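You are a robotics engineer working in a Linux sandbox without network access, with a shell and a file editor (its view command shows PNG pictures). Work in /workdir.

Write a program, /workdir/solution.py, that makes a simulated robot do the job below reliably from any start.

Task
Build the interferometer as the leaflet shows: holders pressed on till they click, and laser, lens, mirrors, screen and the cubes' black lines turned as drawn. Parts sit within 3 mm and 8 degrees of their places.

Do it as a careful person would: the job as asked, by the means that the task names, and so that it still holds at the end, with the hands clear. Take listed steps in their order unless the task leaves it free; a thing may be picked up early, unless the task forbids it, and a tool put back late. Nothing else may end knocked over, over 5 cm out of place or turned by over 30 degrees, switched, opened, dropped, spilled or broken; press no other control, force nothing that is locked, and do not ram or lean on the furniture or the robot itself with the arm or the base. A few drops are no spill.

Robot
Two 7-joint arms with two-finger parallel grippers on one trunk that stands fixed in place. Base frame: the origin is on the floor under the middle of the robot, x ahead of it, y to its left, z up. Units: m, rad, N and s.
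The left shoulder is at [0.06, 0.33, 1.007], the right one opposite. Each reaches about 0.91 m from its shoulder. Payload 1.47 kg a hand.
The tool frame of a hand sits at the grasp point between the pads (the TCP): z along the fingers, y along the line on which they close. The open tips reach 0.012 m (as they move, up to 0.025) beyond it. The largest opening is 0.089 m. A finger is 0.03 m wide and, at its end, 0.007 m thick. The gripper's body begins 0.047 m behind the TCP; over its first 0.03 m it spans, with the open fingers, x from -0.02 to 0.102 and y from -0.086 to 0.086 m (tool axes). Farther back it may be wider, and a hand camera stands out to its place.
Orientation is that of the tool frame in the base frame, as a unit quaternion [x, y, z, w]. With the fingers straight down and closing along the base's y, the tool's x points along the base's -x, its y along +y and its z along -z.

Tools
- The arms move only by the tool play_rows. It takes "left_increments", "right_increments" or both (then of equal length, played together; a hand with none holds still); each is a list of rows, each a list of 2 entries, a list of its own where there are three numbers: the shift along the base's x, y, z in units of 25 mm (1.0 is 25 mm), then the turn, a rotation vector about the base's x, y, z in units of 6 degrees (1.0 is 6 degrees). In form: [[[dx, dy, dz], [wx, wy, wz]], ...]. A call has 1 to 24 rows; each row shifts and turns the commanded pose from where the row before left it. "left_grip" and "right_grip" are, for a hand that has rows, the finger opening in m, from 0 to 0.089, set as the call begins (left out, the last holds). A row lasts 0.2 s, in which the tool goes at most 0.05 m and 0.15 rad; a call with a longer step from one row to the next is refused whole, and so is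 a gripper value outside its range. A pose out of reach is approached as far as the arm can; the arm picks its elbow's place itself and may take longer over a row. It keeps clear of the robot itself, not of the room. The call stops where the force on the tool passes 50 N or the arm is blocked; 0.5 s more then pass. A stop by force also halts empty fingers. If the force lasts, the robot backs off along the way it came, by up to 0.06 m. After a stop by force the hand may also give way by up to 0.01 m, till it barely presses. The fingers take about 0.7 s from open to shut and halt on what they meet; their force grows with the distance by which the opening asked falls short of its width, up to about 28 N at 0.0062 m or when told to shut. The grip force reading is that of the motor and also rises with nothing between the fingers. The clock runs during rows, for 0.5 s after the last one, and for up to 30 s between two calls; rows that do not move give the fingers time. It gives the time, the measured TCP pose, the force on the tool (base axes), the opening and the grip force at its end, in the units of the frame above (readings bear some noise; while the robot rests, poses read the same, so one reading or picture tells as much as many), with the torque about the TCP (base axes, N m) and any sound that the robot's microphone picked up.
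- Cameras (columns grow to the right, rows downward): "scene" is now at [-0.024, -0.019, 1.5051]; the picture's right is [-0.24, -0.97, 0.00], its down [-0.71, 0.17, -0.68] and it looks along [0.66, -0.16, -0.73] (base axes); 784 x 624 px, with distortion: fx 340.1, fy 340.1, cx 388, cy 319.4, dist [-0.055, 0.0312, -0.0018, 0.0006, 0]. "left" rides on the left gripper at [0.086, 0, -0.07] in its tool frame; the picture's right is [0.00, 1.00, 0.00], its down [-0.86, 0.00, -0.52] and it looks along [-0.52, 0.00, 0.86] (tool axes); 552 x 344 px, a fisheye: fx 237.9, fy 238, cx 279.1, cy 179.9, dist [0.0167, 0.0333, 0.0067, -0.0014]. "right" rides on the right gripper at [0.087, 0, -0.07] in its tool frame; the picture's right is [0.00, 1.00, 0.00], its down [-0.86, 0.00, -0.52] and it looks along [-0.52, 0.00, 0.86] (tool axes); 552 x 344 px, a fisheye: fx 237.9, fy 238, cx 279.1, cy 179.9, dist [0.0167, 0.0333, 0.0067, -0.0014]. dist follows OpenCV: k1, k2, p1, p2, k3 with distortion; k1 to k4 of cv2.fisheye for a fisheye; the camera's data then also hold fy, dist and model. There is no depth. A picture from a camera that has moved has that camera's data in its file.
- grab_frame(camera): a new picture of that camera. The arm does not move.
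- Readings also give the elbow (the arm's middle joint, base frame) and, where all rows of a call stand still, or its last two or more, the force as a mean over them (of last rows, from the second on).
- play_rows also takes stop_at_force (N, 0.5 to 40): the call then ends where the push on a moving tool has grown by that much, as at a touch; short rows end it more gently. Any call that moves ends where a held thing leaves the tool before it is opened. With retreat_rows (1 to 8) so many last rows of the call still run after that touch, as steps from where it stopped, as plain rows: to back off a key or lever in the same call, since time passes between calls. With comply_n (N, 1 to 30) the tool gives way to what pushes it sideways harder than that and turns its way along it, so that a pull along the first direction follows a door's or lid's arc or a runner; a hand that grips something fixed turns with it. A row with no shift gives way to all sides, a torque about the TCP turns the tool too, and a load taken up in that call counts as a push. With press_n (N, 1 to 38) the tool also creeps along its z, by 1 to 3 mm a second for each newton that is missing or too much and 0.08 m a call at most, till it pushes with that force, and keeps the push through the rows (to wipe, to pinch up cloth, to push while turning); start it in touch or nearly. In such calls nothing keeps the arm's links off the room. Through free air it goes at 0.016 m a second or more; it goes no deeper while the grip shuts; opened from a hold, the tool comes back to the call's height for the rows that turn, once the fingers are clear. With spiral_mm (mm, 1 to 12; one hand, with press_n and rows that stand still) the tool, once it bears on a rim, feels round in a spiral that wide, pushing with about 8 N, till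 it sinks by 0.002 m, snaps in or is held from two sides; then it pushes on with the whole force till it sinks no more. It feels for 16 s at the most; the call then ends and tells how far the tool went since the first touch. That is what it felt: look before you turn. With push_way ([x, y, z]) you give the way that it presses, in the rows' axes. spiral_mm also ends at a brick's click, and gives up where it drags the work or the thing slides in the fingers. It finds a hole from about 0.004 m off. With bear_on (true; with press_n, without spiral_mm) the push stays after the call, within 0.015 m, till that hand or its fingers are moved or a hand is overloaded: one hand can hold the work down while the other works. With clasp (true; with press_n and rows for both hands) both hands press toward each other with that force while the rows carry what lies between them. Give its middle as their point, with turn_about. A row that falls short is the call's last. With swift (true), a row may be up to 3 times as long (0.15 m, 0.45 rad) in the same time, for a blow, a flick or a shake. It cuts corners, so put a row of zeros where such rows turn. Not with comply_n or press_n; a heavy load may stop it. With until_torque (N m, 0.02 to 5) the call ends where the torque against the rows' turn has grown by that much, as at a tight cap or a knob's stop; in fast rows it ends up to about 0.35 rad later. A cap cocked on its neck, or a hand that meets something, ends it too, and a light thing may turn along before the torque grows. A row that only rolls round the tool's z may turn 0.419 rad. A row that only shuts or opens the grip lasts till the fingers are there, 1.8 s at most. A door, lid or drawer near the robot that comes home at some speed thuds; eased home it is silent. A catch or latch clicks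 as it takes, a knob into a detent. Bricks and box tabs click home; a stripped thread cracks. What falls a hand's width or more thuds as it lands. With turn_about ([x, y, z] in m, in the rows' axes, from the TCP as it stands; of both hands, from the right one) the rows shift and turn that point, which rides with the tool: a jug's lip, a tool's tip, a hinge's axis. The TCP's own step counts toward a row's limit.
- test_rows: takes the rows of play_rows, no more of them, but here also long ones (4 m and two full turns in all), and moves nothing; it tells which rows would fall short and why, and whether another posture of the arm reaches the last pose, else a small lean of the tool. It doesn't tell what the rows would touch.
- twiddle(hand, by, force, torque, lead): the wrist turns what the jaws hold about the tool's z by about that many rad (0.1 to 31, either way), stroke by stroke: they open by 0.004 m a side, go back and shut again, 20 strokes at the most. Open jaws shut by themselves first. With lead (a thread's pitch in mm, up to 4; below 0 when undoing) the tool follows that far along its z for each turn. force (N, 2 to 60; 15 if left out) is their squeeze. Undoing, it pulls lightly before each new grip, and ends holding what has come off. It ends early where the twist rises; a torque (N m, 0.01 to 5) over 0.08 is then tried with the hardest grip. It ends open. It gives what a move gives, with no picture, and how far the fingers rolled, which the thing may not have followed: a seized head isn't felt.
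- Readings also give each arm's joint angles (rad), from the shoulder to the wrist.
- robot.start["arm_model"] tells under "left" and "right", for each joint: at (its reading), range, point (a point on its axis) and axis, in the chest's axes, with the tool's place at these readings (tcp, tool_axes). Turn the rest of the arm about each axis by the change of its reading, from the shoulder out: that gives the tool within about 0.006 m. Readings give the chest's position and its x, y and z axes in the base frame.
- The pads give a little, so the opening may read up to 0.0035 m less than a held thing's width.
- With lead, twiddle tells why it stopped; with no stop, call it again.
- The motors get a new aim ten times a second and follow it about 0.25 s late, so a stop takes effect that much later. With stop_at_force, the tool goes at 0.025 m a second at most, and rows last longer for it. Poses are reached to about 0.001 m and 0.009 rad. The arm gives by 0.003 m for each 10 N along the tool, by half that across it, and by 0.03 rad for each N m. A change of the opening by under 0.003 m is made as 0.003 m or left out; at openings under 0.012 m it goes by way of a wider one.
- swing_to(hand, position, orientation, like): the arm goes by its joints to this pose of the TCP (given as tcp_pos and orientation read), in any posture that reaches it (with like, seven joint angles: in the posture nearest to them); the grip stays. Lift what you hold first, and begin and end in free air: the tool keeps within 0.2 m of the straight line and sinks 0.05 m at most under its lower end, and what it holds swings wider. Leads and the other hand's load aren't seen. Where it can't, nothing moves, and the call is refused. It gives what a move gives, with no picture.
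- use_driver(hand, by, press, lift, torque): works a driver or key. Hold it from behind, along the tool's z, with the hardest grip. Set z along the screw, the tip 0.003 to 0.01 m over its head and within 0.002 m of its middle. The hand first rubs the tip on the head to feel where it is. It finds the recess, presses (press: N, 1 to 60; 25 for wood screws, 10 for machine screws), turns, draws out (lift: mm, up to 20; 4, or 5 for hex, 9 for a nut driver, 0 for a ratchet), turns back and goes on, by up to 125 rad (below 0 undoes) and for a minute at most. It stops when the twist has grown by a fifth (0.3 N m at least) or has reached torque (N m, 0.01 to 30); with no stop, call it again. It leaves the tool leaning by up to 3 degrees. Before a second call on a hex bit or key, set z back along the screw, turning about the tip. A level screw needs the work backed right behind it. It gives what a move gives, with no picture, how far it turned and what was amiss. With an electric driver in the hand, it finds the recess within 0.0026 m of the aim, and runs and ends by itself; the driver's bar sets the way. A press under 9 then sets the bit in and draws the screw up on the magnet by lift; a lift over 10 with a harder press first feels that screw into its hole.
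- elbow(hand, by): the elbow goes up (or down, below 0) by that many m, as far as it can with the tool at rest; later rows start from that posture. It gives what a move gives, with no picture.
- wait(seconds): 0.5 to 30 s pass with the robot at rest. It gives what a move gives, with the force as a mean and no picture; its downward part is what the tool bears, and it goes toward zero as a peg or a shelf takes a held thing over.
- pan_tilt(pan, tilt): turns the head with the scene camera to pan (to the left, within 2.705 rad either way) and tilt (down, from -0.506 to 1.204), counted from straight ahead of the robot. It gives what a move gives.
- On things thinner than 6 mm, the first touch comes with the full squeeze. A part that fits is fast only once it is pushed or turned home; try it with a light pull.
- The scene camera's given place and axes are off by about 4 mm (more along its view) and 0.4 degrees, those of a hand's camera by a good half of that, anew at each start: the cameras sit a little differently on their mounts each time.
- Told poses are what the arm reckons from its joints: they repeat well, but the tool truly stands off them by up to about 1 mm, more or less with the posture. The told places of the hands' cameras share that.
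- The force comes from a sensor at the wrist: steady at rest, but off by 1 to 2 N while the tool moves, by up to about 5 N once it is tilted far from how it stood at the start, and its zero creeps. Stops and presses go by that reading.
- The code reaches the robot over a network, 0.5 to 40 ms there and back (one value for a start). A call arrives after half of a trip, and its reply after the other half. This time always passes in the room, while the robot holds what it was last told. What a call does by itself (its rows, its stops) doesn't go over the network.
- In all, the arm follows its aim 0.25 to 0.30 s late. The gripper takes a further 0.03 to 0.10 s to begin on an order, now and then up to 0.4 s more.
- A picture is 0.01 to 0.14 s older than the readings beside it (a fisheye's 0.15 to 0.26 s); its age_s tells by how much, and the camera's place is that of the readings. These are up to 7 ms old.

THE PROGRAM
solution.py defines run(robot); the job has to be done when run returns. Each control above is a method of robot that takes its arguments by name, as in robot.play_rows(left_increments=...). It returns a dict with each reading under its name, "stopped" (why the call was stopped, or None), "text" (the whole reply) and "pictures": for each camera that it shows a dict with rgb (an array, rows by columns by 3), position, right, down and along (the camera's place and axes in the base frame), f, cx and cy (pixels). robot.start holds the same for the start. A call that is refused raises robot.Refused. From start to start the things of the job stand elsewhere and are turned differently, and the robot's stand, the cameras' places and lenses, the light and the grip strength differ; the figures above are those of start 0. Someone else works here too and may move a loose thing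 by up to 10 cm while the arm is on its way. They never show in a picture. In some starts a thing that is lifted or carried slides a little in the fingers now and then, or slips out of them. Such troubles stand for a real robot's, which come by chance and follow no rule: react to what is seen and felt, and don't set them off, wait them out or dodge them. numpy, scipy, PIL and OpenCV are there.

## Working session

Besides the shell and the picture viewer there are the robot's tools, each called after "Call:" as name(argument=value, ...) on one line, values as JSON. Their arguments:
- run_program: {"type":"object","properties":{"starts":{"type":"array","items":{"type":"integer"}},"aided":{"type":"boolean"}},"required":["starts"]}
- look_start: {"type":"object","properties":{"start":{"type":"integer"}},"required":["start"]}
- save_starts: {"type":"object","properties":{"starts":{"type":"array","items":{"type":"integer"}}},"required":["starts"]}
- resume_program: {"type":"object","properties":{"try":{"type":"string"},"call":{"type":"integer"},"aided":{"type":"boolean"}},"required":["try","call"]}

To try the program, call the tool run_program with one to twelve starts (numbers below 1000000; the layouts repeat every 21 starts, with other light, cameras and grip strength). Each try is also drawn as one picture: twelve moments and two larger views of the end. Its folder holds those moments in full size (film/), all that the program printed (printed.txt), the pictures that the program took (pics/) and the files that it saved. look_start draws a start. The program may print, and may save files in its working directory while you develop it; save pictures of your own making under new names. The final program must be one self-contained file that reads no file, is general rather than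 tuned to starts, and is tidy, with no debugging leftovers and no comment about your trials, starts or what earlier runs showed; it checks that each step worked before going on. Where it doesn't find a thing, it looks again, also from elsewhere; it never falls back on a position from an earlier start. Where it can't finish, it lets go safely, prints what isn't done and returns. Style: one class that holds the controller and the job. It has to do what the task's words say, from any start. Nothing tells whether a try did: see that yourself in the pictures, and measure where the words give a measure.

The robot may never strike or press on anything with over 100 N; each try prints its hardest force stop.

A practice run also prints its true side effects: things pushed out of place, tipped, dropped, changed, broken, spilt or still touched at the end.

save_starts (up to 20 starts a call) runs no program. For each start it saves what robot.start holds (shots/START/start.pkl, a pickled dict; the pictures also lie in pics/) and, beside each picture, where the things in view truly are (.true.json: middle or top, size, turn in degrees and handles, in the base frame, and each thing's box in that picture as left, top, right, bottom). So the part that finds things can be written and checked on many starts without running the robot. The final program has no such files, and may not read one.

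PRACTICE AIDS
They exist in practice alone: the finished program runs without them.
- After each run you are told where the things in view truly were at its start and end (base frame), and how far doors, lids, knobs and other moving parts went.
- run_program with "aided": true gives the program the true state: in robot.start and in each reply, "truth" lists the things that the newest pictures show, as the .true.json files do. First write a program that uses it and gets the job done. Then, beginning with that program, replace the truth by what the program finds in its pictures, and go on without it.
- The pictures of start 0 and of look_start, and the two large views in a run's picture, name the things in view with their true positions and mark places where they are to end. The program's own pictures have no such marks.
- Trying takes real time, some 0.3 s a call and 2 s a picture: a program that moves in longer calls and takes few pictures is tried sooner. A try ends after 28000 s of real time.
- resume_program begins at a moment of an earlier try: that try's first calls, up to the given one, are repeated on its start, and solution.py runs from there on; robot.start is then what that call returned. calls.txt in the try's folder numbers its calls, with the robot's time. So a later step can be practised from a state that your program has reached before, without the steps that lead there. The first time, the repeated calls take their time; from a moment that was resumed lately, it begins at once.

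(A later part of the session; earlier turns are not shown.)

```bash
cd /workdir && sed -n 1,450p dev/p3.py
```

```text
# ---------------------------------------------------------------- the job

REST = [[0.0, 0.0, 0.0], [0.0, 0.0, 0.0]]
TRIES = 30  # at most, for one entry of the leaflet
MISSES = 15  # at most, without a good grip between them
STOPOVER_COST = 8
SIDES = 'left', 'right'
PARKING = {'left': (0.33, 0.48, 1.1), 'right': (0.45, -0.6, 1.05)}
HOME = {side: hand_pose((0.66, y, 1.05), 0, 20 * DEG) for side, y in zip(SIDES, (0.27, -0.27))}
OVERVIEW = [(-0.25, 0.02), (-0.03, -0.15), (0.28, -0.08), (0.24, 0.1)]  # in the board's frame


class Builder:
    """Drives the robot and builds the interferometer. A step that fails raises RuntimeError."""

    def __init__(self, robot):
        self.robot = robot
        self.reading = robot.start
        self.shoulders = {side: np.add(robot.start['arm_model'][side]['point'][1],
                                       robot.start['chest position']) for side in SIDES}
        self.side = 'left'
        self.aim = self.hand()
        self.tare = np.zeros(3)
        self.mount_errors = {side: np.eye(4) for side in SIDES}
        self.level = BENCH_HEIGHT
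        self.board = self.bench = None
        self.leaflet = np.zeros((0, 3))
        self.parts, self.sockets, self.lost = [], [], []
        self.held = self.hold = self.grip = self.first_grip = None
        self.misses = 0
        self.chance = np.random.default_rng(0)

    # ------------------------------------------------------------ moving

    @property
    def shoulder(self):
        return self.shoulders[self.side]

    def read(self, name):
        """A reading of the arm that is at work."""
        return np.array(self.reading[f'{self.side}_{name}'])

    def play(self, rows, opening=None, **options):
        options[f'{self.side}_increments'] = rows
        if opening:
            options[f'{self.side}_grip'] = float(min(opening, 0.089))
        self.reading = self.robot.play_rows(**options)

    def hand(self):
        return pose_of(self.read('tcp_pos'), Rotation.from_quat(self.read('orientation')).as_rotvec())

    def force(self):
        return self.read('force') - self.tare

    def bearing(self, place):
        return np.arctan2(*(place - self.shoulder)[1::-1])

    def move(self, *goals, stride=0.04, opening=None, touch=None, rests=1):
        """Takes the hand through some poses. Tells whether it got there without a stop."""
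        poses = [self.aim]
        for goal in goals:
            for pose in path_between(poses[-1], goal, self.shoulder, stride):
                poses += path_between(poses[-1], within_reach(self.shoulder, pose), self.shoulder,
                                      0.048, 0.145)
            poses.append(poses[-1])
        poses = poses[:-1] + poses[-1:] * rests
        options = {'stop_at_force': touch} if touch else {}
        for first in range(0, len(poses) - 1, 24):
            batch = poses[first:first + 25]
            self.play(list(map(row_between, batch, batch[1:])), not self.held and opening, **options)
            self.aim = batch[-1]
            if self.reading['stopped'] or not (is_near(self.aim, self.hand(), gap=0.015)
                                               or norm(self.force()) > 8):
                self.aim = self.hand()
                return False
        return True

    def go(self, *goals, **how):
        """A move through free air, which has to arrive."""
        if not self.move(*goals, **how):
            raise RuntimeError(self.reading['stopped'] or 'the arm fell short')
        error = inverse(self.aim) @ self.hand()
        share = 0.5 if norm(error[:3, 3]) < 2.5 * MM else 0.9
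        self.aim = self.aim @ pose_of(share * error[:3, 3], share * turn_of(error))

    def go_exactly(self, goal, tolerance=0.8 * MM, **how):
        for _ in range(3):
            error = inverse(goal) @ self.hand()
            if norm(error[:3, 3]) > tolerance or norm(turn_of(error)) > tolerance / 0.1:
                self.go(goal, **how)

    def set_fingers(self, opening):
        self.play([REST] * 3, opening)

    def others(self, part=None):
        return [other for other in self.parts if other is not part and other is not self.held]

    def raised(self, hand, lowest):
        """A pose over the hand's at which something, now at the height `lowest`, clears all."""
        tops = [part.pose[2, 3] + part.kind.height * max(0, part.pose[2, 2]) for part in self.others()]
        return shifted(hand, max(0, max(tops + [self.level + 0.085]) + 0.015 - lowest) * Z)

    def lowest(self, hand):
        """The lowest height of the hand at a pose, with what it holds."""
        points = corners_of(hand_boxes(0.03))
        if self.held:
            points = np.vstack([points, put(self.grip, self.held.kind.corners)])
        return put(hand, points)[:, 2].min()

    def clear(self, hand):
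        """A pose over the hand's at which the hand and what it holds are above all things."""
        return self.raised(hand, self.lowest(hand))

    def swing_home(self):
        """Swings the arm to a pose high over the table, with its elbow up."""
        home = HOME[self.side]
        self.reading = self.robot.swing_to(
            hand=self.side, position=home[:3, 3].tolist(), like=[0, 0, 0, 1.6, 0, 1.3, 0],
            orientation=Rotation.from_matrix(home[:3, :3]).as_quat().tolist())
        self.aim = self.hand()

    def unwind(self):
        """Gets the arm out of a twisted posture, well above the table."""
        height = HOME[self.side][2, 3]
        self.move(shifted(self.aim, (height - self.aim[2, 3]) * Z), stride=0.025)
        if self.hand()[2, 3] > height - 0.05:
            self.swing_home()

    def use_arm(self, side):
        """Has an arm at work over the table, and the other one parked beside the robot."""
        if side != self.side:
            place, roll = PARKING[self.side], heading_of(self.aim) - self.bearing(self.aim[:3, 3])
            self.move(self.clear(self.aim), hand_pose(place, self.bearing(place) + roll))
            self.side = side
            self.aim = self.hand()
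            self.swing_home()

    def travel(self, goal, **how):
        """Up, across and down to a pose. A hand that leans far straightens up for the way."""
        if not self.held and np.abs(self.read('joint angles'))[[2, 4]].max() > 80 * DEG:
            self.unwind()
        ends = [self.aim, goal]
        way = [self.clear(end) for end in ends]
        if max(end[2, 2] for end in ends) > -np.cos(47 * DEG):
            way[1:1] = [self.clear(hand_pose(end[:3, 3], heading_of(end))) for end in way]
        way = [pose for pose in way if not any(np.allclose(pose, end, atol=MM) for end in ends)]
        self.go(*way, goal, rests=3, **how)
        self.tare = self.read('force')

    def ease(self):
        """Takes the push off the hand, which stays where it is."""
        for _ in range(3):
            if norm(self.force()) > 3:
                self.move(self.hand(), stride=0.006)

    # ------------------------------------------------------------ looking

    def look(self):
        """A view from where the hand is. It also follows the board, where that shows."""
        picture = self.robot.grab_frame(camera=self.side)['pictures'][self.side]
        view = make_view(picture, self.hand(), self.read('width'), self.mount_errors[self.side])
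        top, view.board, yaws = self.level + BOARD_THICKNESS, None, np.arange(-180, 180, 2.5) * DEG
        if self.board is not None:
            view.board = fit_board(view, upright((*self.board[:2, 3], top), yaw_of(self.board)))
            yaws = yaws[np.abs(wrap(yaws - yaw_of(self.board))) < 45 * DEG]
        if view.board is None:
            view.board = fit_board(view, search_board(view, top, yaws), (9 * MM, 7 * MM, 5 * MM))
        if view.board is not None:
            self.set_board(view.board)
        return view

    def set_board(self, board):
        for part in self.parts:
            if part.step:
                part.pose = board @ inverse(self.board) @ part.pose
        self.board = board

    def look_at(self, place, distance=0.27, swing=0.0, slant=False):
        """A view of a place from above or aslant, with the hand turned by `swing` from ahead."""
        eye = pose_of(-CAMERA - distance * unit(np.array([-0.6, 0, 0.8] if slant else [-0.3, 0, 0.95])))
        inward, heading = unit((self.shoulder - place) * [1, 1, 0]), self.bearing(place) + swing
        stands = [Record(cost=30 * back + lean / 100,
                         hand=self.clear(hand_pose(place + back * inward, heading, lean * DEG) @ eye))
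                  for back in np.arange(0, 0.4, 0.02) for lean in range(0 if slant else 10, 46, 5)]
        stand = next(by_cost(stands, lambda stand: min(strain(self.shoulder, stand.hand), 99),
                             lambda stand: 99 * (clearance(stand.hand, 0.089, self.leaflet) < 0.03)))
        self.travel(stand.hand, opening=0.089)
        return self.look()

    def look_around(self, place):
        """Close views of a place, aslant from three sides and from above."""
        side = np.sign(wrap(heading_of(self.aim) - self.bearing(place))) or 1
        offset = self.chance.uniform(-25, 25)
        return [self.look_at(place, 0.19, (side * swing + offset) * DEG, slant)
                for swing, slant in ((115, True), (50, False), (0, True), (-115, True))]

    def on_board(self, x, y, z=0.0):
        return put(self.board, np.array([x, y, z]))

    def find_board(self):
        """Finds the board from high above. Gives the view that shows it."""
        for aside in (0, 0.17, -0.15):
            self.travel(shifted(HOME[self.side], aside * Y), opening=0.089)
            view = self.look()
            if view.board is not None:
                return view
        raise RuntimeError('the board was not found')

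    def calibrate(self):
        """Measures how the camera sits on the hand, by the board's dots and a touch of its top."""
        self.use_arm('right')
        views = [self.find_board()]
        board = upright(self.board[:3, 3], yaw_of(self.board))
        for swing in (-100, 100, 0):
            hand = hand_pose(put(board, np.array([0, -0.05, 0.16])),
                             yaw_of(board) + (90 + swing) * DEG)
            self.go(hand, rests=3)
            views.append(self.look())
        if any(view.board is None or norm((view.board - board)[:3, 3]) > 0.015 for view in views):
            raise RuntimeError('the views of the board disagree')
        seen = fit_mount(views, board)[1][2, 3]
        top = shifted(hand, (seen + tip_length(0.02) - hand[2, 3]) * Z)
        self.go(shifted(top, 0.01 * Z), opening=0.02)
        missed = self.move(shifted(top, -0.012 * Z), stride=0.002, touch=3)
        felt = self.hand()[2, 3] - tip_length(0.02)
        self.go(shifted(hand, -0.04 * Z), opening=0.089, rests=3)
        if missed or self.look().board is None or norm((self.board - board)[:3, 3]) > 0.015:
            raise RuntimeError('its top was not felt where it was seen')
        self.mount_errors['right'], self.board = fit_mount(views, board, felt)
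        self.level = self.board[2, 3] - BOARD_THICKNESS
        for view in views:
            view.pose = view.told @ self.mount_errors['right']
        return views

    def is_on_board(self, points, margin=0.0):
        return (np.abs(put(inverse(self.board), points)[..., :2]) < BOARD_SIZE / 2 + margin).all(-1)

    def bench_margin(self, place):
        """How far a place is within the table's edge."""
        return cv2.pointPolygonTest(self.bench, tuple(map(float, place[:2])), True)

    def floor_under(self, points):
        """The height of the table, the board or a rack's plate under some points."""
        floor = BOARD_THICKNESS * self.is_on_board(points)
        for socket in self.sockets:
            local = (points - socket.pose[:3, 3]) @ socket.pose[:3, :2]
            floor = np.maximum(floor, RACK_FLOOR * (np.abs(local) < -socket.kind.corners[0, :2]).all(-1))
        return self.level + floor

    def loose(self, model):
        return [part for part in self.parts if part.kind is model and not part.step]

    def missing(self, model):
        return (sum(step.kind is model for step in STEPS)
                - sum(part.kind is model for part in self.parts))

    def search(self, model, views):
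        """Adds what the views show of a kind's missing parts, standing beside the board."""
        mirrors = np.array([part.pose[:2, 3] for part in self.loose(MIRROR)])

        def allowed(place):
            if model is SCREEN and len(mirrors) and norm(mirrors - place[:2]).min() > 0.13:
                return False
            return self.bench_margin(place) > 0.008 and not self.is_on_board(place)

        floor = self.level + (RACK_FLOOR if model in RACKED else 0)
        self.parts += search_parts(model, views, floor, self.parts, allowed)[:self.missing(model)]

    def survey(self, views):
        """Looks over the table around the board, from more than one side while parts are missing."""
        for swing in (0, 70 * DEG, -70 * DEG):
            views = views + [self.look_at(self.on_board(*spot), swing=swing) for spot in OVERVIEW]
            if self.bench is None:
                self.bench = bench_outline(views, self.level)
                self.leaflet = leaflet_points(views, self.board, self.level)
            for model in KINDS:
                if self.missing(model):
                    self.search(model, views)
            if not any(self.missing(model) for model in KINDS):
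                break
        self.sockets = [self.socket_of(part) for part in self.parts if part.kind in RACKED]

    def socket_of(self, part):
        """The socket in which a part stands. The racks lie about the same way as the board."""
        yaw = yaw_of(self.board) + wrap(yaw_of(part.pose) - yaw_of(self.board), 90 * DEG)
        return Record(kind=SOCKETS[part.kind.name], pose=upright(part.pose[:3, 3], yaw))

    def lose(self, part):
        """Notes that a part has to be looked for."""
        self.parts = [other for other in self.parts if other is not part]
        self.lost.insert(0, part)

    def free_sockets(self, model):
        """The poses in the racks that would take a kind of part and are empty."""
        return [socket.pose for socket in self.sockets if socket.kind is SOCKETS.get(model.name)
                and not any(norm((p.pose - socket.pose)[:3, 3]) < 0.01 for p in self.others())]

    def match_anyhow(self, model, guesses, views, place, radius):
        """The score and pose of the best match near a place: at some guesses, or lying anyhow."""
        def rated(pose):
            return credit(model, pose, views, things), pose

        things, bench = self.others() + self.sockets, self.bench_spots(0.01, 0)
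        cloud = colour_clouds([masked(view, bench, self.others()) for view in views], model.colour,
                              self.level)
        cloud = cloud[norm((cloud - place)[:, :2]) < radius]
        best = best_of(rated(locate(model, guess, views, self.others(), 0.01, 180)[1])
                       for guess in guesses if norm((put(guess, model.middle) - place)[:2]) < radius)
        for middle in sorted(spread_out(cloud, 0.04), key=lambda point: norm(point - place))[:16]:
            near = cloud[norm(cloud - middle) < 0.04]
            best = best_of([best, rated(locate_anyhow(
                model, near, self.floor_under(near).min(), views, things, self.chance))])
            if best[0] > 2 * LIKE:
                break
        return best

    def examine(self, model, guesses, place):
        """Looks for a part around a place, and again from closer by where it lies off the middle."""
        for radius in (0.16, 0.04):
            score, pose = self.match_anyhow(model, guesses, self.look_around(place), place, radius)
            if score < 0.7 * LIKE or norm((put(pose, model.middle) - place)[:2]) < 0.03:
                break
            guesses, place = [pose], put(pose, model.middle)
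        return score, pose

    def bench_spots(self, gap, margin):
        spots = lattice(np.arange(0.38, 1.06, gap), np.arange(-0.85, 0.35, gap)) + self.level * Z
        return spots[[self.bench_margin(spot) > margin for spot in spots]]

    def find(self, step):
        """Looks for a part that has gone: where it was last seen, then all over the table.

        Now and then, after several misses, it looks on past a match, which may be a false one.
        """
        model, best = step.kind, (LIKE, None)
        lost = [part for part in self.lost if part.kind is model]
        guesses = [part.pose for part in lost] + [self.drawn(step)] + self.free_sockets(model)
        places = [np.array([*middle_of(part)[:2], self.level + 0.02]) for part in lost]
        if not self.loose(model):
            nearest = (places or [self.board[:3, 3]])[0]
            spots = np.array(sorted(self.bench_spots(0.04, 0.06), key=lambda s: norm(s - nearest)))
            places += spread_out(spots, 0.17)[len(places[:1]):]
        for place in places:
            best = best_of([best, self.examine(model, guesses, place)])
            if best[0] > (2.2 if self.misses % 5 == 4 else 1.3) * LIKE:
                break
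        if best[1] is not None:
            self.parts.append(Record(kind=model, score=best[0], pose=best[1], step=None))
            found = min(lost, key=lambda part: norm((part.pose - best[1])[:2, 3]), default=None)
            self.lost = [part for part in self.lost if part is not found]
        elif not self.loose(model):
            self.misses += 3

    # ------------------------------------------------------------ planning

    def stack(self, stud):
        """What has been built on a stud, from the holder up."""
        return sorted((part for part in self.parts if part.step and part.step.stud == stud),
                      key=lambda part: part.pose[2, 3])

    def undone(self):
        return [step for step in STEPS if not any(part.step is step for part in self.parts)]

    def drawn(self, step, spin=0.0):
        """The pose that the leaflet gives to a step's part, turned on by `spin`."""
        height = sum(below.kind.seat for below in STEPS[:STEPS.index(step)]
                     if below.stud == step.stud)
        place = self.on_board(*np.multiply(STUDS[step.stud], MM)) + height * Z
        return upright(place, yaw_of(self.board) + step.turn + spin)

    def obstacles(self, part):
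        """Points on all that the hand must keep clear of while it handles a part."""
        rim = np.linspace(-1, 1, 61)[:, None, None] * np.array([X, X, Y, Y]) + [Y, -Y, X, -X]
        edge = put(self.board, rim.reshape(-1, 3) * [*BOARD_SIZE / 2, 0]) - 4 * MM * Z
        racks = points_of(self.sockets)
        racks = racks[racks[:, 2] > self.level + RACK_FLOOR + 3 * MM]
        parts = [changed(other, pose=self.drawn(other.step)) if other.step else other
                 for other in self.others(part)]
        return np.vstack([self.leaflet, edge, racks, points_of(parts)])

    def effort(self, pose, hold, points):
        """How hard it is to have a part at a pose with a hold, and to open the fingers there."""
        hand = pose @ hold.hand
        effort = max(strain(self.shoulder, h) for h in (hand, self.raised(hand, pose[2, 3])))
        if effort == np.inf:
            return effort
        corners = corners_of(hand_boxes(hold.opening))
        heights = put(hand, corners)[:, 2] - self.floor_under(put(hand, corners))
        if (heights < np.where(corners[:, 2] < -0.03, 5 * MM, -MM)).any():
            return np.inf
        own = norm((points - pose[:3, 3])[:, :2]) < 0.033
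        own &= (points[:, 2] < pose[2, 3] + 0.032) & self.is_seated(pose)
        least = 2 * MM / (1 + self.misses)
        if clearance(hand, hold.width, points[own]) < 0.4 * least:
            return np.inf
        gap = clearance(hand, hold.opening, points[~own])
        return np.inf if gap < least else effort + (max(0, 12 * MM - gap) / (4 * MM)) ** 2

    def is_seated(self, pose):
        """Whether a part at a pose stands in a rack or on another part."""
        return is_standing(pose) and pose[2, 3] > self.level + 3 * MM

    def best_spin(self, step, hold, points):
        """Of the turns that look as drawn, the one that is easiest to reach, after its effort."""
        return min((self.effort(self.drawn(step, spin), hold, points), spin)
                   for spin in np.linspace(0, 2 * np.pi, step.kind.ways or 12, endpoint=False))

    def easiest(self, holds, start, points, *tolls):
        """Holds on a part at a pose, the easiest first. After a miss, chance has a say in that."""
        return by_cost(holds, lambda hold: self.chance.uniform(0, self.misses),
                       lambda hold: self.effort(start, hold, points), *tolls)

    def shortlist(self, holds, start, points, count=16):
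        return list(islice(one_of_each_turn(self.easiest(holds, start, points), 'hand'), count))

    def plan_fit(self, step, start, points):
        """The best hold with which a part goes straight to its place, or None."""
        holds = []
        if is_standing(start):
            holds = grasps(step.kind)
        elif step.kind in POSTS:
            holds = pinches(step.kind, (start, self.drawn(step)), self.floor_under, exact=True)
        return next(self.easiest(holds, start, points,
                                 lambda hold: self.best_spin(step, hold, points)[0]), None)

    def free_spots(self, points):
        """Places with room around them, off the table's edge and in easy reach, the best first."""
        spots = self.bench_spots(0.02, 0.04)
        spots = spots[~self.is_on_board(spots, 0.04)]
        room = KDTree(points[:, :2]).query(spots[:, :2])[0]
        reach = np.maximum(*(norm((spots - self.shoulders[side])[:, :2])
                             for side in ('right', self.side)))
        merit = (np.minimum(room, 0.09) + (room > 0.05) + (reach < 0.76) - 0.3 * np.abs(reach - 0.52)
                 + 0.5 * np.minimum([self.bench_margin(spot) for spot in spots], 0.12))
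        return spread_out(spots[np.argsort(-merit)], 0.08)[:4]

    def resting_places(self, step, points):
        """For each way that a step's part can rest, the poses in which it may be set down."""
        model, spots = step.kind, self.free_spots(points)
        for rest in model.rests:
            places = [shifted(rest, spot - put(rest, model.height / 2 * Z) * [1, 1, 0])
                      for spot in spots]
            if model in POSTS and is_standing(rest):
                sockets = sorted(self.free_sockets(model),
                                 key=lambda pose: norm(pose[:3, 3] - self.shoulder))
                places = [self.drawn(step)] + sockets[:3]
            yield [pose for place in places for angle in range(0, 360, 30)
                   for pose in [turned(place, put(place, model.height / 2 * Z), angle * DEG * Z)]]
```

```bash
cd /workdir && sed -n 451,885p dev/p3.py; cat dev/tail.py
```

```text
    def stopovers(self, holds, goals, points):
        """For each goal in reach, the best of some holds, with that goal as its stopover."""
        plans = [next(by_cost([changed(hold, stopover=goal) for hold in holds],
                              lambda hold: self.effort(hold.stopover, hold, points)), None)
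                 for goal in goals]
        return list(filter(None, plans))

    def plan(self, step, start, points, most=3):
        """The first hold on a part's best way to its place, with so many stopovers at most."""
        @cache
        def moves(rest):
            holds = pinches(step.kind, (start, goals[rest][0]), self.floor_under,
                            exact=rest == 0 or most < 3)
            return self.stopovers(self.shortlist(holds, start, points), goals[rest], points)

        def whole_way(hold):
            onward = self.plan(step, hold.stopover, points, stops - 1)
            return onward and changed(hold, cost=hold.cost + STOPOVER_COST + onward.cost)

        best = self.plan_fit(step, start, points)
        for stops in range(1, most + 1):
            if not best or best.cost > (stops + 0.2) * 1.5 * STOPOVER_COST:
                goals = list(self.resting_places(step, points))
                rests = range(len(goals) if stops > 1 or step.kind in POSTS else 1)
                firsts = one_of_each_turn(by_cost(sum(map(moves, rests), [])), 'stopover')
                ways = islice(filter(None, map(whole_way, firsts)), 12 // stops ** 2)
                best = next(by_cost(list(filter(None, [best, *ways]))), None)
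        return best

    def remoteness(self, hold):
        """A toll on stopovers that are far from the right arm."""
        return 100 * max(0, norm((hold.stopover[:3, 3] - self.shoulders['right'])[:2]) - 0.66)

    def plan_pass(self, part, points):
        """The best hold by which to lay a part, much as it lies now, on a free spot, or None."""
        foot = np.array([*middle_of(part)[:2], points_of([part])[:, 2].min()])
        goals = [turned(shifted(part.pose, spot - foot), spot, angle * DEG * Z)
                 for spot in self.free_spots(points) for angle in range(0, 360, 30)]
        holds = pinches(part.kind, [part.pose], self.floor_under, exact=False)
        holds = self.shortlist(holds, part.pose, points)
        return next(by_cost(self.stopovers(holds, goals, points), self.remoteness), None)

    def plan_drag(self, part, points):
        """The best hold by which to drag a part to where it is easier to take, or None."""
        def is_free(shift):
            moved = own + shift
            return (around.query(moved)[0].min() > gap and self.bench_margin(moved.mean(0)) > margin
                    and (moved[:, 2] - self.floor_under(moved)).min() > sunk)

        def trouble(hold):
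            goal = hold.stopover
            holds = self.easiest(pinches(part.kind, [goal], self.floor_under, exact=False), goal, points)
            return next(holds, Record(cost=25)).cost + 30 * norm((goal - part.pose)[:3, 3])

        own, around = points_of([part]), KDTree(points)
        gap = min(around.query(own)[0].min() - MM, 4 * MM)
        sunk = min((own[:, 2] - self.floor_under(own)).min(), 0) - 2 * MM
        margin = min(self.bench_margin(own.mean(0)), 0.05)
        goals = []
        for angle in np.arange(0, 360, 22.5) * DEG + yaw_of(self.board):
            shifts = np.arange(1, 29)[:, None] * put(upright(0 * Z, angle), 2.5 * MM * X)
            goals += [shifted(part.pose, shift) for shift in list(takewhile(is_free, shifts))[7::10]]
        holds = self.shortlist(touches(part), part.pose, points, 30)
        return next(by_cost(self.stopovers(holds, goals, points), self.remoteness, trouble), None)

    def plans(self, step, part):
        """The ways to get on with a part, as an arm and a hold or None, the better ones first.

        A part that cannot be taken where it lies, or that keeps eluding the fingers, is passed
        over by the left hand or dragged.
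        """
        points, left = self.obstacles(part), copy(self)
        left.side = 'left'
        if self.misses % 5 != 3 or self.is_seated(part.pose):
            yield 'right', self.plan(step, settled(part), points)
        if not self.is_seated(part.pose):
            yield 'left', left.plan_pass(part, points)
            yield 'right', self.plan_drag(part, points)
            yield 'left', left.plan_drag(part, points)
        yield 'right', self.misses > 3 and self.plan_pass(part, points)

    def choose(self, step):
        """The part for a step, its arm and its hold: one on the board, else the farthest ready."""
        def rank(part):
            ready = is_standing(part.pose) and self.plan_fit(step, settled(part), self.obstacles(part))
            place = middle_of(part)
            return not self.is_on_board(place), not ready, -norm((place - self.shoulder)[:2])

        self.use_arm('right')
        if self.missing(step.kind):
            self.find(step)
        for part in sorted(self.loose(step.kind), key=rank):
            for side, hold in self.plans(step, part):
                if hold:
                    return part, side, hold
        for part in self.loose(step.kind):
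            self.lose(part)
        raise RuntimeError('none was found that can be taken')

    # ------------------------------------------------------------ handling

    def above(self, part, hand):
        """The pose over a grasp in which the fingers just clear the part."""
        tips = put(hand, corners_of(finger_boxes(self.hold.width)))[:, 2].min()
        return shifted(hand, (points_of([part])[:, 2].max() + 0.018 - tips) * Z)

    def approach(self, step):
        """Chooses a part for a step and a hold, brings the open hand over it and measures it."""
        for _ in range(4):
            part, side, self.hold = self.choose(step)
            model, start, board = step.kind, settled(part), self.board
            self.use_arm(side)
            self.travel(self.above(part, start @ self.hold.hand), opening=self.hold.opening)
            view, guesses, spread = changed(self.look(), colour_weight=0.6), [part.pose], RESTING
            if side == 'left' or showing(model, start, aimed(view, [], start[:3, 3]))[2] < 0.3:
                return part
            if model is MIRROR and is_standing(start):
                guesses = spun(model, start, (0, 180))
            if model is MOUNT and is_standing(start):
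                spread = (6, 6, 0.5, 2, 0.5, 8)
            score, pose = best_of(locate(model, guess, [view], self.others(part), 0.008, 10, spread)
                                  for guess in guesses)
            if score < LIKE:
                break
            part.pose = pose
            if model is HOLDER and abs(start[2, 2]) > 0.99:
                part.pose = shifted(start, (pose - start)[:3, 3])
            if is_near(start, settled(part)) and is_near(board, self.board, gap=0.01):
                return part
        self.lose(part)
        raise RuntimeError('it is not where it was')

    def is_gripping(self):
        return -4 * MM < self.read('width') - self.hold.width < 2.5 * MM

    def take(self, part):
        """Grips a part that lies under the open hand. The pads centre it and turn it square."""
        hand = settled(part) @ self.hold.hand
        self.go_exactly(self.above(part, hand), 2 * MM)
        if self.move(hand, stride=0.005, touch=6):
            self.go_exactly(hand, 1.2 * MM)
        if norm((self.hand() - hand)[:3, 3]) > 3.5 * MM:
            self.lose(part)
            raise RuntimeError('the fingers met something')
        grip = inverse(self.hand()) @ part.pose
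        self.set_fingers(self.hold.width - 0.01)
        if not self.is_gripping():
            self.set_fingers(max(self.hold.opening, self.read('width') + 0.008))
            self.lose(part)
            raise RuntimeError('the grip is not as wide as the part')
        pads = grip @ self.hold.hand @ pose_of(0.012 * Z)
        grip = turned(grip, pads[:3, 3], np.cross(pads[:3, 1], Y))
        self.grip = self.first_grip = shifted(grip, -pads[1, 3] * Y)
        self.held, self.misses = part, 0

    def drag(self, part):
        """Draws a part along the table under the fingertips."""
        hand, shift = part.pose @ self.hold.hand, (self.hold.stopover - part.pose)[:3, 3] * [1, 1, 0]
        self.go_exactly(self.above(part, hand), 2 * MM)
        self.lose(part)
        if self.move(shifted(hand, -6 * MM * Z), stride=0.003, touch=3):
            raise RuntimeError('it was not felt')
        self.bear_down(4 * MM)
        self.move(shifted(self.aim, shift), stride=0.005, touch=15)
        self.ease()
        self.go(shifted(self.aim, 0.03 * Z), stride=0.012)
        self.misses += 1

    def measure_grip(self, view):
        """Measures how the held part sits between the fingers."""
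        model, taken = self.held.kind, view.hand @ self.first_grip
        view = aimed(view, self.others(), put(taken, model.contact))
        self.held.pose = locate_held(model, taken, self.hold.width, view, 0.3 if self.misses else 1)
        self.grip = inverse(view.hand) @ self.held.pose

    def hand_for(self, pose, height=0.0):
        """The hand's pose that has the held part at some height over a pose."""
        return shifted(pose, height * Z) @ inverse(self.grip)

    def hover(self, pose):
        """Brings the held part over a pose and measures it there. Gives the view."""
        self.travel(self.hand_for(pose, self.held.kind.sink + 0.035), stride=0.03)
        if not self.is_gripping():
            raise RuntimeError('it has slipped out')
        view = self.look()
        self.measure_grip(view)
        return view

    def seat(self, step, spin):
        """The pose in which a step's part goes onto what stands on its stud."""
        goal, below = self.drawn(step, spin), self.stack(step.stud)
        if len(below) < 2:
            return goal
        post = below[-1]
        place = put(post.pose, post.kind.seat * Z)
        return upright((*place[:2], goal[2, 3]), yaw_of(goal) + self.askew(post))

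    def askew(self, part):
        """How far a part is turned from the way that its step has it."""
        return wrap(yaw_of(part.pose) - yaw_of(self.drawn(part.step)), 2 * np.pi / part.kind.ways)

    def sees_seat(self, step, view):
        """Whether a view shows what is to bear the held part. It notes a post that has turned."""
        below = self.stack(step.stud)
        if not below:
            return view.board is not None
        base = below[-1]
        things = self.others(base) + [self.held]
        score, pose = locate(base.kind, base.pose, [view], things, 0.002, 30, SEATED)
        if score > 1.5 * LIKE and base.kind.ways and not is_near(base.pose, pose, 3 * DEG):
            base.pose = pose
        return view.board is not None or score > 1.5 * LIKE

    def carry(self, step):
        """Brings the held part over its place and measures both. Gives the turn to put it in with."""
        for attempt in range(4):
            effort, spin = self.best_spin(step, self.hold, self.obstacles(self.held))
            if effort == np.inf:
                raise RuntimeError('it cannot be put in as it is held')
            seat = self.seat(step, spin)
            if not self.sees_seat(step, self.hover(seat)) and not attempt:
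                self.find_board()
            elif is_near(seat, self.seat(step, spin)):
                return spin
        raise RuntimeError('it keeps moving')

    def short_of(self, pose):
        """How far the held part is above a pose."""
        if not self.is_gripping():
            raise RuntimeError('it has slipped out')
        return (self.hand() - self.hand_for(pose))[2, 3]

    def touch_down(self, pose):
        """Lowers the held part to a pose, or a little past it. Tells whether it met something."""
        return not self.move(self.hand_for(pose, -8 * MM), stride=0.005, touch=4)

    def bear_down(self, by):
        """Pushes the held part down by a step. Tells whether the arm went on unstopped.

        The arm gives under load and would push outward, so the step leans toward the shoulder
        and follows the sideways force.
        """
        down = -Z - 0.3 * unit((self.aim[:3, 3] - self.shoulder) * [1, 1, 0])
        push = by * down + 0.15 * MM * self.force() * [1, 1, 0]
        return self.move(shifted(self.aim, push), stride=0.004)

    def click_on(self, pose):
        """Presses the held holder onto the stud at a pose. Tells whether it clicked."""
        self.touch_down(pose)
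        unstopped = True
        while 'snap' not in self.reading['text']:
            if not unstopped or self.force()[2] > 43 or self.short_of(pose) < -0.018:
                return False
            unstopped = self.bear_down(7 * MM if self.force()[2] < 25 else 4 * MM)
        return True

    def sink_in(self, pose):
        """Lowers the held part into its seat, pushing where it catches. Tells whether it is in."""
        slack = max(0.5 * self.held.kind.sink, 3 * MM)
        touched = self.touch_down(pose)
        for _ in range(6):
            short = self.short_of(pose)
            if short < 2 * MM or self.force()[2] > 12 or not self.bear_down(5 * MM):
                break
            if self.short_of(pose) < short - 2 * MM and self.force()[2] < 4:
                self.touch_down(pose)
        if not touched or self.short_of(pose) > slack:
            self.ease()
            self.measure_grip(self.look())
        return abs(self.short_of(pose)) < slack

    def insert(self, pose):
        """Puts the held part in at a pose, trying a little to each side where it will not go."""
        push = self.click_on if self.held.kind is HOLDER else self.sink_in
        for side in put(upright(0 * Z, heading_of(self.aim)), np.array([0 * X, X, -X, Y, -Y])):
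            goal = shifted(pose, 2.5 * MM * side)
            self.go_exactly(self.hand_for(goal, self.held.kind.sink + 0.004), stride=0.01)
            if push(goal):
                return
            self.ease()
        raise RuntimeError('it does not go home')

    def centre(self, pose):
        """Moves the seated part to the middle and the turn of a pose, off the walls of its seat.

        A part that touches a wall springs back when it is let go, and may stay leaning.
        """
        goal = self.hand_for(pose, self.short_of(pose))
        for _ in range(6):
            self.go(goal, stride=0.006, rests=3)
            error, push = (self.hand() - goal)[:3, 3], self.force() * [1, 1, 0]
            if norm(push) > 1:
                goal = shifted(goal, error + 0.8 * MM * unit(push))
            elif abs(error @ pose[:3, 1]) < 0.45 * MM:
                break

    def release(self, pose):
        """Lets go of the part that rests at a pose, and draws back."""
        part = self.held
        self.ease()
        self.set_fingers(self.hold.opening)
        self.held, part.pose = None, pose
        self.go(self.above(part, self.aim), stride=0.012, rests=3)

    def set_down(self, step, pose):
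        """Sets the held part down, on the table or in a socket, to take it anew."""
        part, board = self.held, self.board
        self.hover(pose)
        if not is_near(board, self.board, gap=0.01):
            raise RuntimeError('the board has moved')
        if self.is_on_board(pose[:3, 3]):
            pose = upright(self.drawn(step)[:3, 3], yaw_of(pose))
        if self.is_seated(pose):
            self.insert(pose)
        else:
            self.go_exactly(self.hand_for(pose, 0.012))
            self.move(self.hand_for(pose, -0.02), stride=0.004, touch=3)
        self.release(pose)
        self.lose(part)

    def put_away(self, step):
        """Sets the held part down: standing or lying if it can be, else just as it hangs."""
        points, plans = self.obstacles(self.held), []
        for goals in self.resting_places(step, points):
            plans += [changed(plan, cost=plan.cost + 5 * (not is_standing(goals[0])))
                      for plan in self.stopovers([self.hold], goals, points)]
        plan = next(by_cost(plans, lambda plan: self.chance.uniform(0, 2 * self.misses)), None)
        if plan and self.misses < 5:
            return self.set_down(step, plan.stopover)
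        spot = self.chance.choice(self.free_spots(points)[:3])
        hand = hand_pose(spot, self.bearing(spot), 15 * DEG)
        return self.set_down(step, shifted(hand, (spot[2] - self.lowest(hand)) * Z) @ self.grip)

    def check(self, part, step, views):
        """Books a part if it sits as drawn, by the views or else by a closer look from all sides."""
        spin, top = yaw_of(part.pose) - yaw_of(self.drawn(step)), pose_of(step.kind.height * Z)
        spin -= wrap(spin, 2 * np.pi / step.kind.ways)
        for closer in (False, True):
            if closer:
                views = self.look_around(put(part.pose, step.kind.middle))
            goal = self.drawn(step, spin)
            score, pose = locate_seated(step.kind, goal, views, self.others(part))
            if score > LIKE and is_near(goal @ top, pose @ top, 5 * DEG):
                part.pose, part.step = pose, step
                return True
        part.pose, part.step = pose, None
        if score < 1.8 * LIKE:
            self.lose(part)
        return False

    def build(self, step):
        """Does an entry of the leaflet, or moves its part on toward that."""
        if not self.held:
            part = self.approach(step)
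            if not self.hold.width:
                return self.drag(part)
            self.take(part)
            if self.hold.stopover is not None:
                return self.set_down(step, self.hold.stopover)
        elif self.misses > 1:
            return self.put_away(step)
        part, spin = self.held, self.carry(step)
        seat = self.seat(step, spin)
        self.insert(seat)
        if step.kind is HOLDER:
            part.step = step
            return self.release(self.drawn(step, spin))
        self.centre(upright(seat[:3, 3], yaw_of(self.drawn(step, spin))))
        self.release(self.drawn(step, spin))
        if not self.check(part, step, [self.look()]):
            raise RuntimeError('it does not sit as drawn')

    def inspect(self):
        """Looks at the top part on each stud. Those that don't sit as drawn are to be done again."""
        views = [self.look_at(self.on_board(x, y, 0.06), 0.19)
                 for x, y in ((-0.07, -0.075), (0.075, -0.06), (0.1, 0.04))]
        for stud in STUDS:
            part = self.stack(stud)[-1]
            nearest = sorted(views, key=lambda view: norm((view.pose - part.pose)[:3, 3]))
            self.check(part, part.step, nearest[:2])

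    def recover(self):
        """Gets the hand clear after a mishap."""
        self.ease()
        self.misses += 1
        if self.held and not self.is_gripping():
            self.held.pose = self.hand() @ self.grip
            self.lose(self.held)
            self.held = None
        self.move(self.clear(self.aim), stride=0.012)

    def attempt(self, what, action, *arguments):
        """Does something. Where that goes wrong, it says so, recovers and gives None."""
        try:
            return action(*arguments)
        except (RuntimeError, self.robot.Refused) as trouble:
            print(f'{what}: {trouble}')
            self.recover()
            return None

    def assemble(self):
        """Works through the leaflet in its order, till all is done or one entry keeps failing.

        An entry that gives trouble waits for the others in its picture, which makes room.
        """
        tries = [0] * len(STEPS)
        while self.undone() and max(tries) < TRIES and self.misses < MISSES:
            if not self.held:
                step = min(self.undone(), key=lambda s: (s.picture, tries[STEPS.index(s)] // 4))
            tries[STEPS.index(step)] += 1
            self.attempt(name_of(step), self.build, step)
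            if not self.undone():
                self.attempt('the last look', self.inspect)
        for _ in range(3):
            if self.held:
                self.attempt('letting go', self.put_away, step)

    def run(self):
        views = next(filter(None, (self.attempt('the board', self.calibrate)
                                   for _ in range(6))), None)
        if views:
            self.survey(views)
            self.assemble()
        self.move(shifted(self.clear(self.aim), 0.05 * Z))
        for step in self.undone():
            print('not done:', name_of(step))


def name_of(step):
    return f'the {step.kind.name} for the {step.stud}'


def run(robot):
    Builder(robot).run()


# ---- development tail
import pickle, time, os, traceback
from copy import deepcopy
LOG = open('log.txt', 'w')
LOOKS = []
def log(*a):
    LOG.write(' '.join(str(x) for x in a) + '\n'); LOG.flush()
def fmt(p): return '(%.1f %.1f %.1f | %.1f %.1f %.1f)' % (*p[:3, 3] / MM, *turn_of(p) / DEG)
def fl(v, n=1): return '[' + ' '.join('%.*f' % (n, x) for x in v) + ']'
def snapshot(b):
    d = {k: deepcopy(v) for k, v in vars(b).items() if k not in ('robot', 'reading', 'parts', 'held', 'leaflet', 'sockets', 'lost') and not callable(v)}
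    d['parts'] = [dict(vars(p), kind=p.kind.name, held=p is b.held, step=None if p.step is None else STEPS.index(p.step)) for p in b.parts]
    d['sockets'] = [(next(n for n in SOCKETS if SOCKETS[n] is s.kind), s.pose) for s in b.sockets]
    d['lost'] = [(p.kind.name, p.pose) for p in b.lost]
    return d
class Spy:
    def __init__(s, robot): s.r = robot; s.start = robot.start; s.Refused = robot.Refused; s.n = 0; s.truth = None
    def __getattr__(s, name):
        def call(**kw):
            r = getattr(s.r, name)(**kw); s.n += 1; b = s.b
            if name == 'grab_frame':
                LOOKS.append(dict(snapshot(b), call=s.n, hand=b.hand(), opening=b.read('width'), mount_error=b.mount_errors[b.side], truth=r.get('truth'), step=STEP[0], phase=STEP[1]))
                s.truth = r.get('truth')
                log('  #%d look %d' % (s.n, len(LOOKS) - 1))
            elif 'right_tcp_pos' in r:
                extra = [l for l in r['text'].split('\n') if not l.startswith(('left', 'right', 'chest', 'head', 'time', 'truth', 'stops so'))]
                r0 = r; r = {k.replace(b.side, 'right'): v for k, v in r.items() if b.side == 'right' or not k.startswith('right')}; e = np.array(r['right_tcp_pos']) - b.aim[:3, 3]
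                log('  #%d t%.0f' % (s.n, r['time_s']), len(kw.get(b.side + '_increments', [])), fl(np.array(r['right_tcp_pos']) / MM), 'e', fl(e / MM), 'F', fl(r['right_force']), 'M', fl(r['right_torque'], 2), 'w%.1f' % (r['right_width'] / MM), 'T' if 'stop_at_force' in kw else '', 'Q', fl(np.degrees(r['right_joint angles']), 0), ' '.join(extra).replace('(right hand): the force on the tool changed by as much as was asked', 'TOUCH').split('; the commanded')[0][:200], 'SNAP' if 'snap' in r['text'] else '', 'THUD' if 'thud' in r['text'] else '', 'LEFT' if b.side == 'left' else ''); r = r0
            return r
        return call
STEP = ['', '']
_locate = locate
def locate(model, pose, views, *a, **k):
    s, p = _locate(model, pose, views, *a, **k)
    if STEP[1] not in ('survey', 'find'): log('    locate', model.name, '%.2f' % s, fmt(inverse(pose) @ p))
    return s, p
def traced(name):
    f = getattr(Builder, name)
    def g(self, *a, **k):
        if name == 'build': STEP[0] = a[0].kind.name + '@' + a[0].stud; log('==', STEP[0])
        elif name == 'inspect': STEP[0] = 'inspect'; log('== inspect')
        elif name not in ('measure_grip', 'set_board', 'match_anyhow'): log('-', name); STEP[1] = name
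        grip, board = self.grip, self.board
        try: r = f(self, *a, **k)
        except RuntimeError as e:
            if name in ('build', 'calibrate', 'inspect', 'put_away'): log('!!', STEP, e)
            raise
        if name == 'measure_grip': log('    grip change', fl(turn_of(self.grip @ inverse(grip)) / DEG), 'contact', fl((put(self.grip, self.held.kind.contact) - put(grip, self.held.kind.contact)) / MM))
        if name == 'set_board' and board is not None: log('    board', fmt(inverse(board) @ self.board))
        if name == 'approach': log('    plan lean %.0f width %.1f cost %.1f' % (np.degrees(np.arccos(-(settled(r) @ self.hold.hand)[2, 2])), self.hold.width / MM, self.hold.cost), '' if self.hold.stopover is None else 'STOPOVER %s w%.0f %s up %s' % (self.side, self.hold.width / MM, fl(self.hold.stopover[:3, 3] / MM, 0), fl(self.hold.stopover[2, :3], 1)))
        if name == 'calibrate': log('    mount', fmt(self.mount_errors['right']), 'board', fmt(self.board))
        if name == 'survey': log('    parts', *['%s:%.2f' % (p.kind.name[:7], p.score) for p in self.parts])
        if name == 'match_anyhow': log('    anyhow %.2f' % r[0], '' if r[1] is None else 'at %s up %s' % (fl(put(r[1], a[0].middle) / MM, 0), fl(r[1][2, :3], 2)))
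        if name == 'find':
            STEP[1] = 'approach'; p = self.parts[-1]
            log('    found', 'NOTHING' if self.missing(a[0].kind) else '%.2f at %s up %s' % (p.score, fl(put(p.pose, p.kind.middle) / MM, 0), fl(p.pose[2, :3], 2)))
        return r
    setattr(Builder, name, g)
for _n in 'build approach take drag carry insert centre release check measure_grip set_board calibrate survey recover find match_anyhow set_down put_away inspect'.split():
    traced(_n)
def run(robot):
    spy = Spy(robot); b = spy.b = Builder(spy); t = time.time()
    try: harness(b) if 'harness' in globals() else b.run()
    except Exception: log(traceback.format_exc()); print(traceback.format_exc()[-200:])
    pickle.dump(dict(looks=LOOKS, leaflet=b.leaflet), open('looks.pkl', 'wb'))
    print('real %.0f s, cpu %.0f s, calls %d' % (time.time() - t, time.process_time(), spy.n))
```

```bash
cd /workdir && cat dev/t66.py; cat dev/h_slip.py; cat dev/ed.py; cat dev/brief.py; ls runs | tail -30
```

```text
from rp import *
import core
run=sys.argv[1]
ns=[n for n,L in enumerate(looks(run)) if L['step'].startswith('screen@') and L['phase']=='find']
out=[]
for i in range(0,96,4):
    views=[load(run,n)[1] for n in ns[i:i+4]]; b=load(run,ns[i+3])[0]
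    A=np.array([v.pose[:3,3] for v in views]); place=views[1].hand[:3,3]*[1,1,0]+.76*Z
    step=[s for s in STEPS if s.kind is SCREEN][0]; t=time.time()
    s,p=b.match_anyhow(SCREEN,[q.pose for q in b.lost]+[b.drawn(step)]+b.free_sockets(SCREEN),views,place,.16)
    if p is None: print(i,'none'); continue
    pts=put(p,SCREEN.edges[:,:3]); gap=KDTree(points_of(b.others()+b.sockets)).query(pts)[0].min()
    print(i,'%.2f'%s,(put(p,SCREEN.middle)/MM).round(),p[2,:3].round(1),'air %.0f thing %.0f leaf %.0f t%.0f'%((pts[:,2]-b.floor_under(pts)).min()/MM,gap/MM,KDTree(b.leaflet).query(pts)[0].min()/MM,time.time()-t),flush=True)

print = lambda *a: None
def harness(b):
    rng = np.random.default_rng(int(b.robot.start['pictures']['right']['rgb'].sum()) + SEED)
    todo = [s for s in STEPS if rng.random() < CHANCE.get(s.kind.name, CHANCE['other'])]
    take, build, undone, find = b.take, b.build, b.undone, b.find
    state = dict(step=None); given_up = []; tries = {}
    def my_take(part):
        take(part)
        if any(s is state['step'] for s in todo):
            todo[:] = [s for s in todo if s is not state['step']]
            up = b.clear(b.aim); a = rng.uniform(0, 2 * np.pi)
            up = shifted(b.aim, min(rng.uniform(0.05, 0.11), (up - b.aim)[2, 3]) * Z)
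            b.go(up, turned(up, up[:3, 3], rng.uniform(2, 7) * DEG * np.array([np.cos(a), np.sin(a), 0])), stride=0.03)
            part.pose = b.hand() @ b.grip; b.held = None; b.lose(part)
            b.move(b.aim, opening=min(0.089, b.hold.width + 0.006), stride=0.03, rests=3)
            log('DROP'); raise RuntimeError('dropped')
    def my_build(step):
        state['step'] = step; n = tries[STEPS.index(step)] = tries.get(STEPS.index(step), 0) + 1
        if (n > 11 or b.misses > 6 or state.pop('gone', 0)) and not b.held:
            log('DROP GIVEN UP', step.kind.name); b.misses = 0
            given_up.extend(s for s in STEPS[STEPS.index(step):] if s.stud == step.stud); return
        build(step)
    def my_find(step):
        m = b.misses; find(step); state['gone'] = b.misses > m
    b.take, b.build, b.find = my_take, my_build, my_find
    b.undone = lambda: [s for s in undone() if not any(s is g for g in given_up)]
    inspect = b.inspect; b.inspect = lambda: None if given_up else inspect()
    b.run()
SEED = 0
CHANCE = {'holder': 0.05, 'screen clip': 0.15, 'other': 0.33}
def edit(f,*pairs):
    f='/workdir/dev/'+f; s=open(f).read()
    for a,b in pairs:
        assert s.count(a)==1,(a,s.count(a)); s=s.replace(a,b)
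    open(f,'w').write(s)
def between(f,a,b,new):
    f='/workdir/dev/'+f; s=open(f).read(); assert s.count(a)==1,a; i=s.index(a); j=s.index(b,i) if b else len(s); open(f,'w').write(s[:i]+new+s[j:])
import sys,re
def brief(run,only=False):
    L=open(f'/workdir/runs/{run}/log.txt').read().split('\n'); out=[]; ph=''; cur=''; fz=[]
    def flush():
        nonlocal cur,fz
        if fz: cur+=' P[%s]'%' '.join(fz); fz=[]
    for l in L:
        if l.startswith('=='): flush(); out.append(cur); a=l[3:].replace(' ','').split('@'); cur=a[0][:7]+'@'+a[-1][:6]
        elif l.startswith('- '): flush(); ph=l[2:]; cur+=' '+ph.upper() if ph in('survey','put_away','set_down') else ''
        elif l.startswith('!!'): flush(); cur+=' !!'+l.split(']')[-1][:60]
        elif l.startswith('DROP'): cur+=' '+l
        elif 'locate' in l:
            m=re.search(r'(\d\.\d\d) \((\S+) (\S+) (\S+) \| (\S+) (\S+) (\S+)\)',l); v=[float(x) for x in m.groups()[1:]]
            big=max(map(abs,v[:3]))>1.5 or (abs(v[5])>2.5 and 'holder' not in l)
            cur+=' %s%s'%({'approach':'A','check':'C','carry':'S'}.get(ph,ph[:2]),m[1][1:])+('(%s,%s,%s|%s)'%(m[2],m[3],m[4],m[7]) if big else '')
        elif 'plan lean' in l: cur+=' L%s'%l.split()[2]+(' '+l[l.index('STOP'):] if 'STOP' in l else '')
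        elif ' anyhow ' in l: cur+=' any'+l.split()[1][1:]
        elif ' found ' in l: cur+=' '+l.strip()
        elif ' like ' in l: cur+=' '+l.split()[1][1:]
        elif 'grip change' in l:
            a=re.findall(r'\[(.*?)\]',l); c=a[1].split(); r=a[0].split()[1]
            if max(abs(float(x)) for x in c+[r])>1.4: cur+=' G(%s,%s|%s)'%(c[0],c[2],r)
        elif 'board (' in l and 'mount' not in l:
            v=[float(x) for x in re.findall(r'-?\d+\.\d',l)]
            if max(map(abs,v[:2]))>4.5: cur+=' BOARD(%.0f,%.0f,%.0f)'%(v[0],v[1],v[5])
        elif ph in('insert',) and ' F [' in l:
            z=re.search(r'\[\S+ \S+ (\S+)\] e',l)[1]; f=re.search(r'F \[\S+ \S+ (\S+)\]',l)[1]
            if len(fz)==0: z0=float(z); fz.append('')
            else: fz.append('%.1f:%.0f%s'%(z0-float(z),float(f),'S' if 'SNAP' in l else 'B' if 'blocked' in l else 'T' if 'TOUCH' in l else ''))
            if fz[0]=='' and len(fz)>1: fz.pop(0)
        elif 'Error' in l: cur+=' '+l
    flush(); out.append(cur)
    t=[l for l in L if re.match(r'  #\d+ t',l)][-1].split()[:2]
    if only: out=[o for o in out if re.search(r'!!|BOARD|G\(|STOP|found|DROP|inspect|Error',o)]
    return out+[' '.join(t)]
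if __name__=='__main__':
    for r in sys.argv[1:]:
        if r!='-s': print('####',r); print('\n'.join(brief(r,'-s' in sys.argv)))
017_start53
017_start54
018_start55
018_start56
018_start57
018_start58
019_start55
020_start56
020_start57
020_start58
020_start59
020_start60
020_start61
020_start63
020_start64
020_start65
020_start66
027_start64
028_start64
029_start64
030_start14
030_start2117
030_start2139
030_start2170
030_start2193
030_start2216
030_start2220
030_start2222
030_start60
030_start64
```

```bash
cd /workdir && python3 dev/lint.py; cat dev/rp.py; grep -l "screen@screen" runs/*/log.txt | while read f; do grep -H "^!! \['screen@" $f; done | cut -c1-160
```

```text
unused globals []
unknown attrs set() unused set()
long lines [341, 723, 802, 1040, 1127, 1147, 1177, 1257, 1260, 1263, 1324, 1347, 1385, 1395, 1510, 1578, 1588, 1611, 1684, 1741, 1861, 1900]
import sys,glob,json,time,pickle; sys.path[:0]=['/workdir','/workdir/dev']
from core import *
from base import loadpic
K={k.name:k for k in KINDS}
_c={}
def looks(run):
    if run not in _c: _c[run]=pickle.load(open(f'/workdir/runs/{run}/looks.pkl','rb'))
    return _c[run]['looks']
def load(run,n):
    L=looks(run)[n]; f=sorted(glob.glob(f'/workdir/runs/{run}/pics/*t.png'),key=lambda f:int(f.split('/')[-1].split('_')[0]))[2:][n]
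    b=Builder.__new__(Builder); b.__dict__.update({k:v for k,v in L.items() if k not in('hand','parts')}); b.leaflet=_c[run]['leaflet']
    b.sockets=[Record(kind=SOCKETS[k],pose=p) for k,p in L.get('sockets',[])]; b.lost=[Record(kind=K[k],pose=p) for k,p in L.get('lost',[])]; b.parts=[Record(**dict(p,kind=K[p['kind']],step=None if p.get('step') is None else STEPS[p['step']])) for p in L['parts']]; b.held=next((p for p in b.parts if p.held),None)
    b.side=L.get('side','right'); b.shoulders=L.get('shoulders') or {'right':L['shoulder'],'left':L['shoulder']*[1,-1,1]}; b.use_arm=lambda s:None
    pic=loadpic(f); v=make_view(pic,L['hand'],L['opening'],L['mount_error']); v.rgb=pic['rgb']; v.file=f
    return b,v,L
def crop(v,centre,half=.04,n=400,draw=(),gamma=.6):
    a=centre-v.pose[:3,3]; a=unit(a); r=unit(v.pose[:3,0]-a*(a@v.pose[:3,0])); d=np.cross(a,r)
    g=np.linspace(-half,half,n); P=centre+g[None,:,None]*r+g[:,None,None]*d
    uv=project(v,P).astype(np.float32); im=cv2.remap(v.rgb,uv,None,cv2.INTER_CUBIC); im=(255*(im/255.)**gamma).astype(np.uint8)[:,:,::-1].copy()
    for (model,pose,col) in draw:
        e=showing(model,pose,aimed(v,[],centre))[0]; Q=put(pose,e[:,:3])-v.pose[:3,3]; Q=Q*(norm(centre-v.pose[:3,3])/(Q@a))[:,None]
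        for x,y in zip(Q@r,Q@d): cv2.circle(im,(int((x+half)/(2*half)*(n-1)*8),int((y+half)/(2*half)*(n-1)*8)),8,col,-1,cv2.LINE_AA,3)
    return im
def grid(ims,cols,out='/workdir/v/a.png'):
    ims=list(ims)
    while len(ims)%cols: ims.append(ims[0]*0)
    cv2.imwrite(out,np.vstack([np.hstack(ims[i:i+cols]) for i in range(0,len(ims),cols)]))
def label(im,t): cv2.putText(im,t,(4,14),0,.45,(0,255,255),1); return im
def fmt(p): return '(%.1f %.1f %.1f | %.1f %.1f %.1f)' % (*p[:3, 3] / MM, *turn_of(p) / DEG)
runs/020_start64/log.txt:!! ['screen@screen', 'check'] it does not sit as drawn
runs/020_start64/log.txt:!! ['screen@screen', 'check'] it does not sit as drawn
runs/020_start64/log.txt:!! ['screen@screen', 'approach'] none was found that can be taken
runs/020_start64/log.txt:!! ['screen@screen', 'approach'] none was found that can be taken
runs/030_start2220/log.txt:!! ['screen@screen', 'check'] it does not sit as drawn
runs/030_start2222/log.txt:!! ['screen@screen', 'check'] it does not sit as drawn
runs/030_start2222/log.txt:!! ['screen@screen', 'approach'] none was found that can be taken
```

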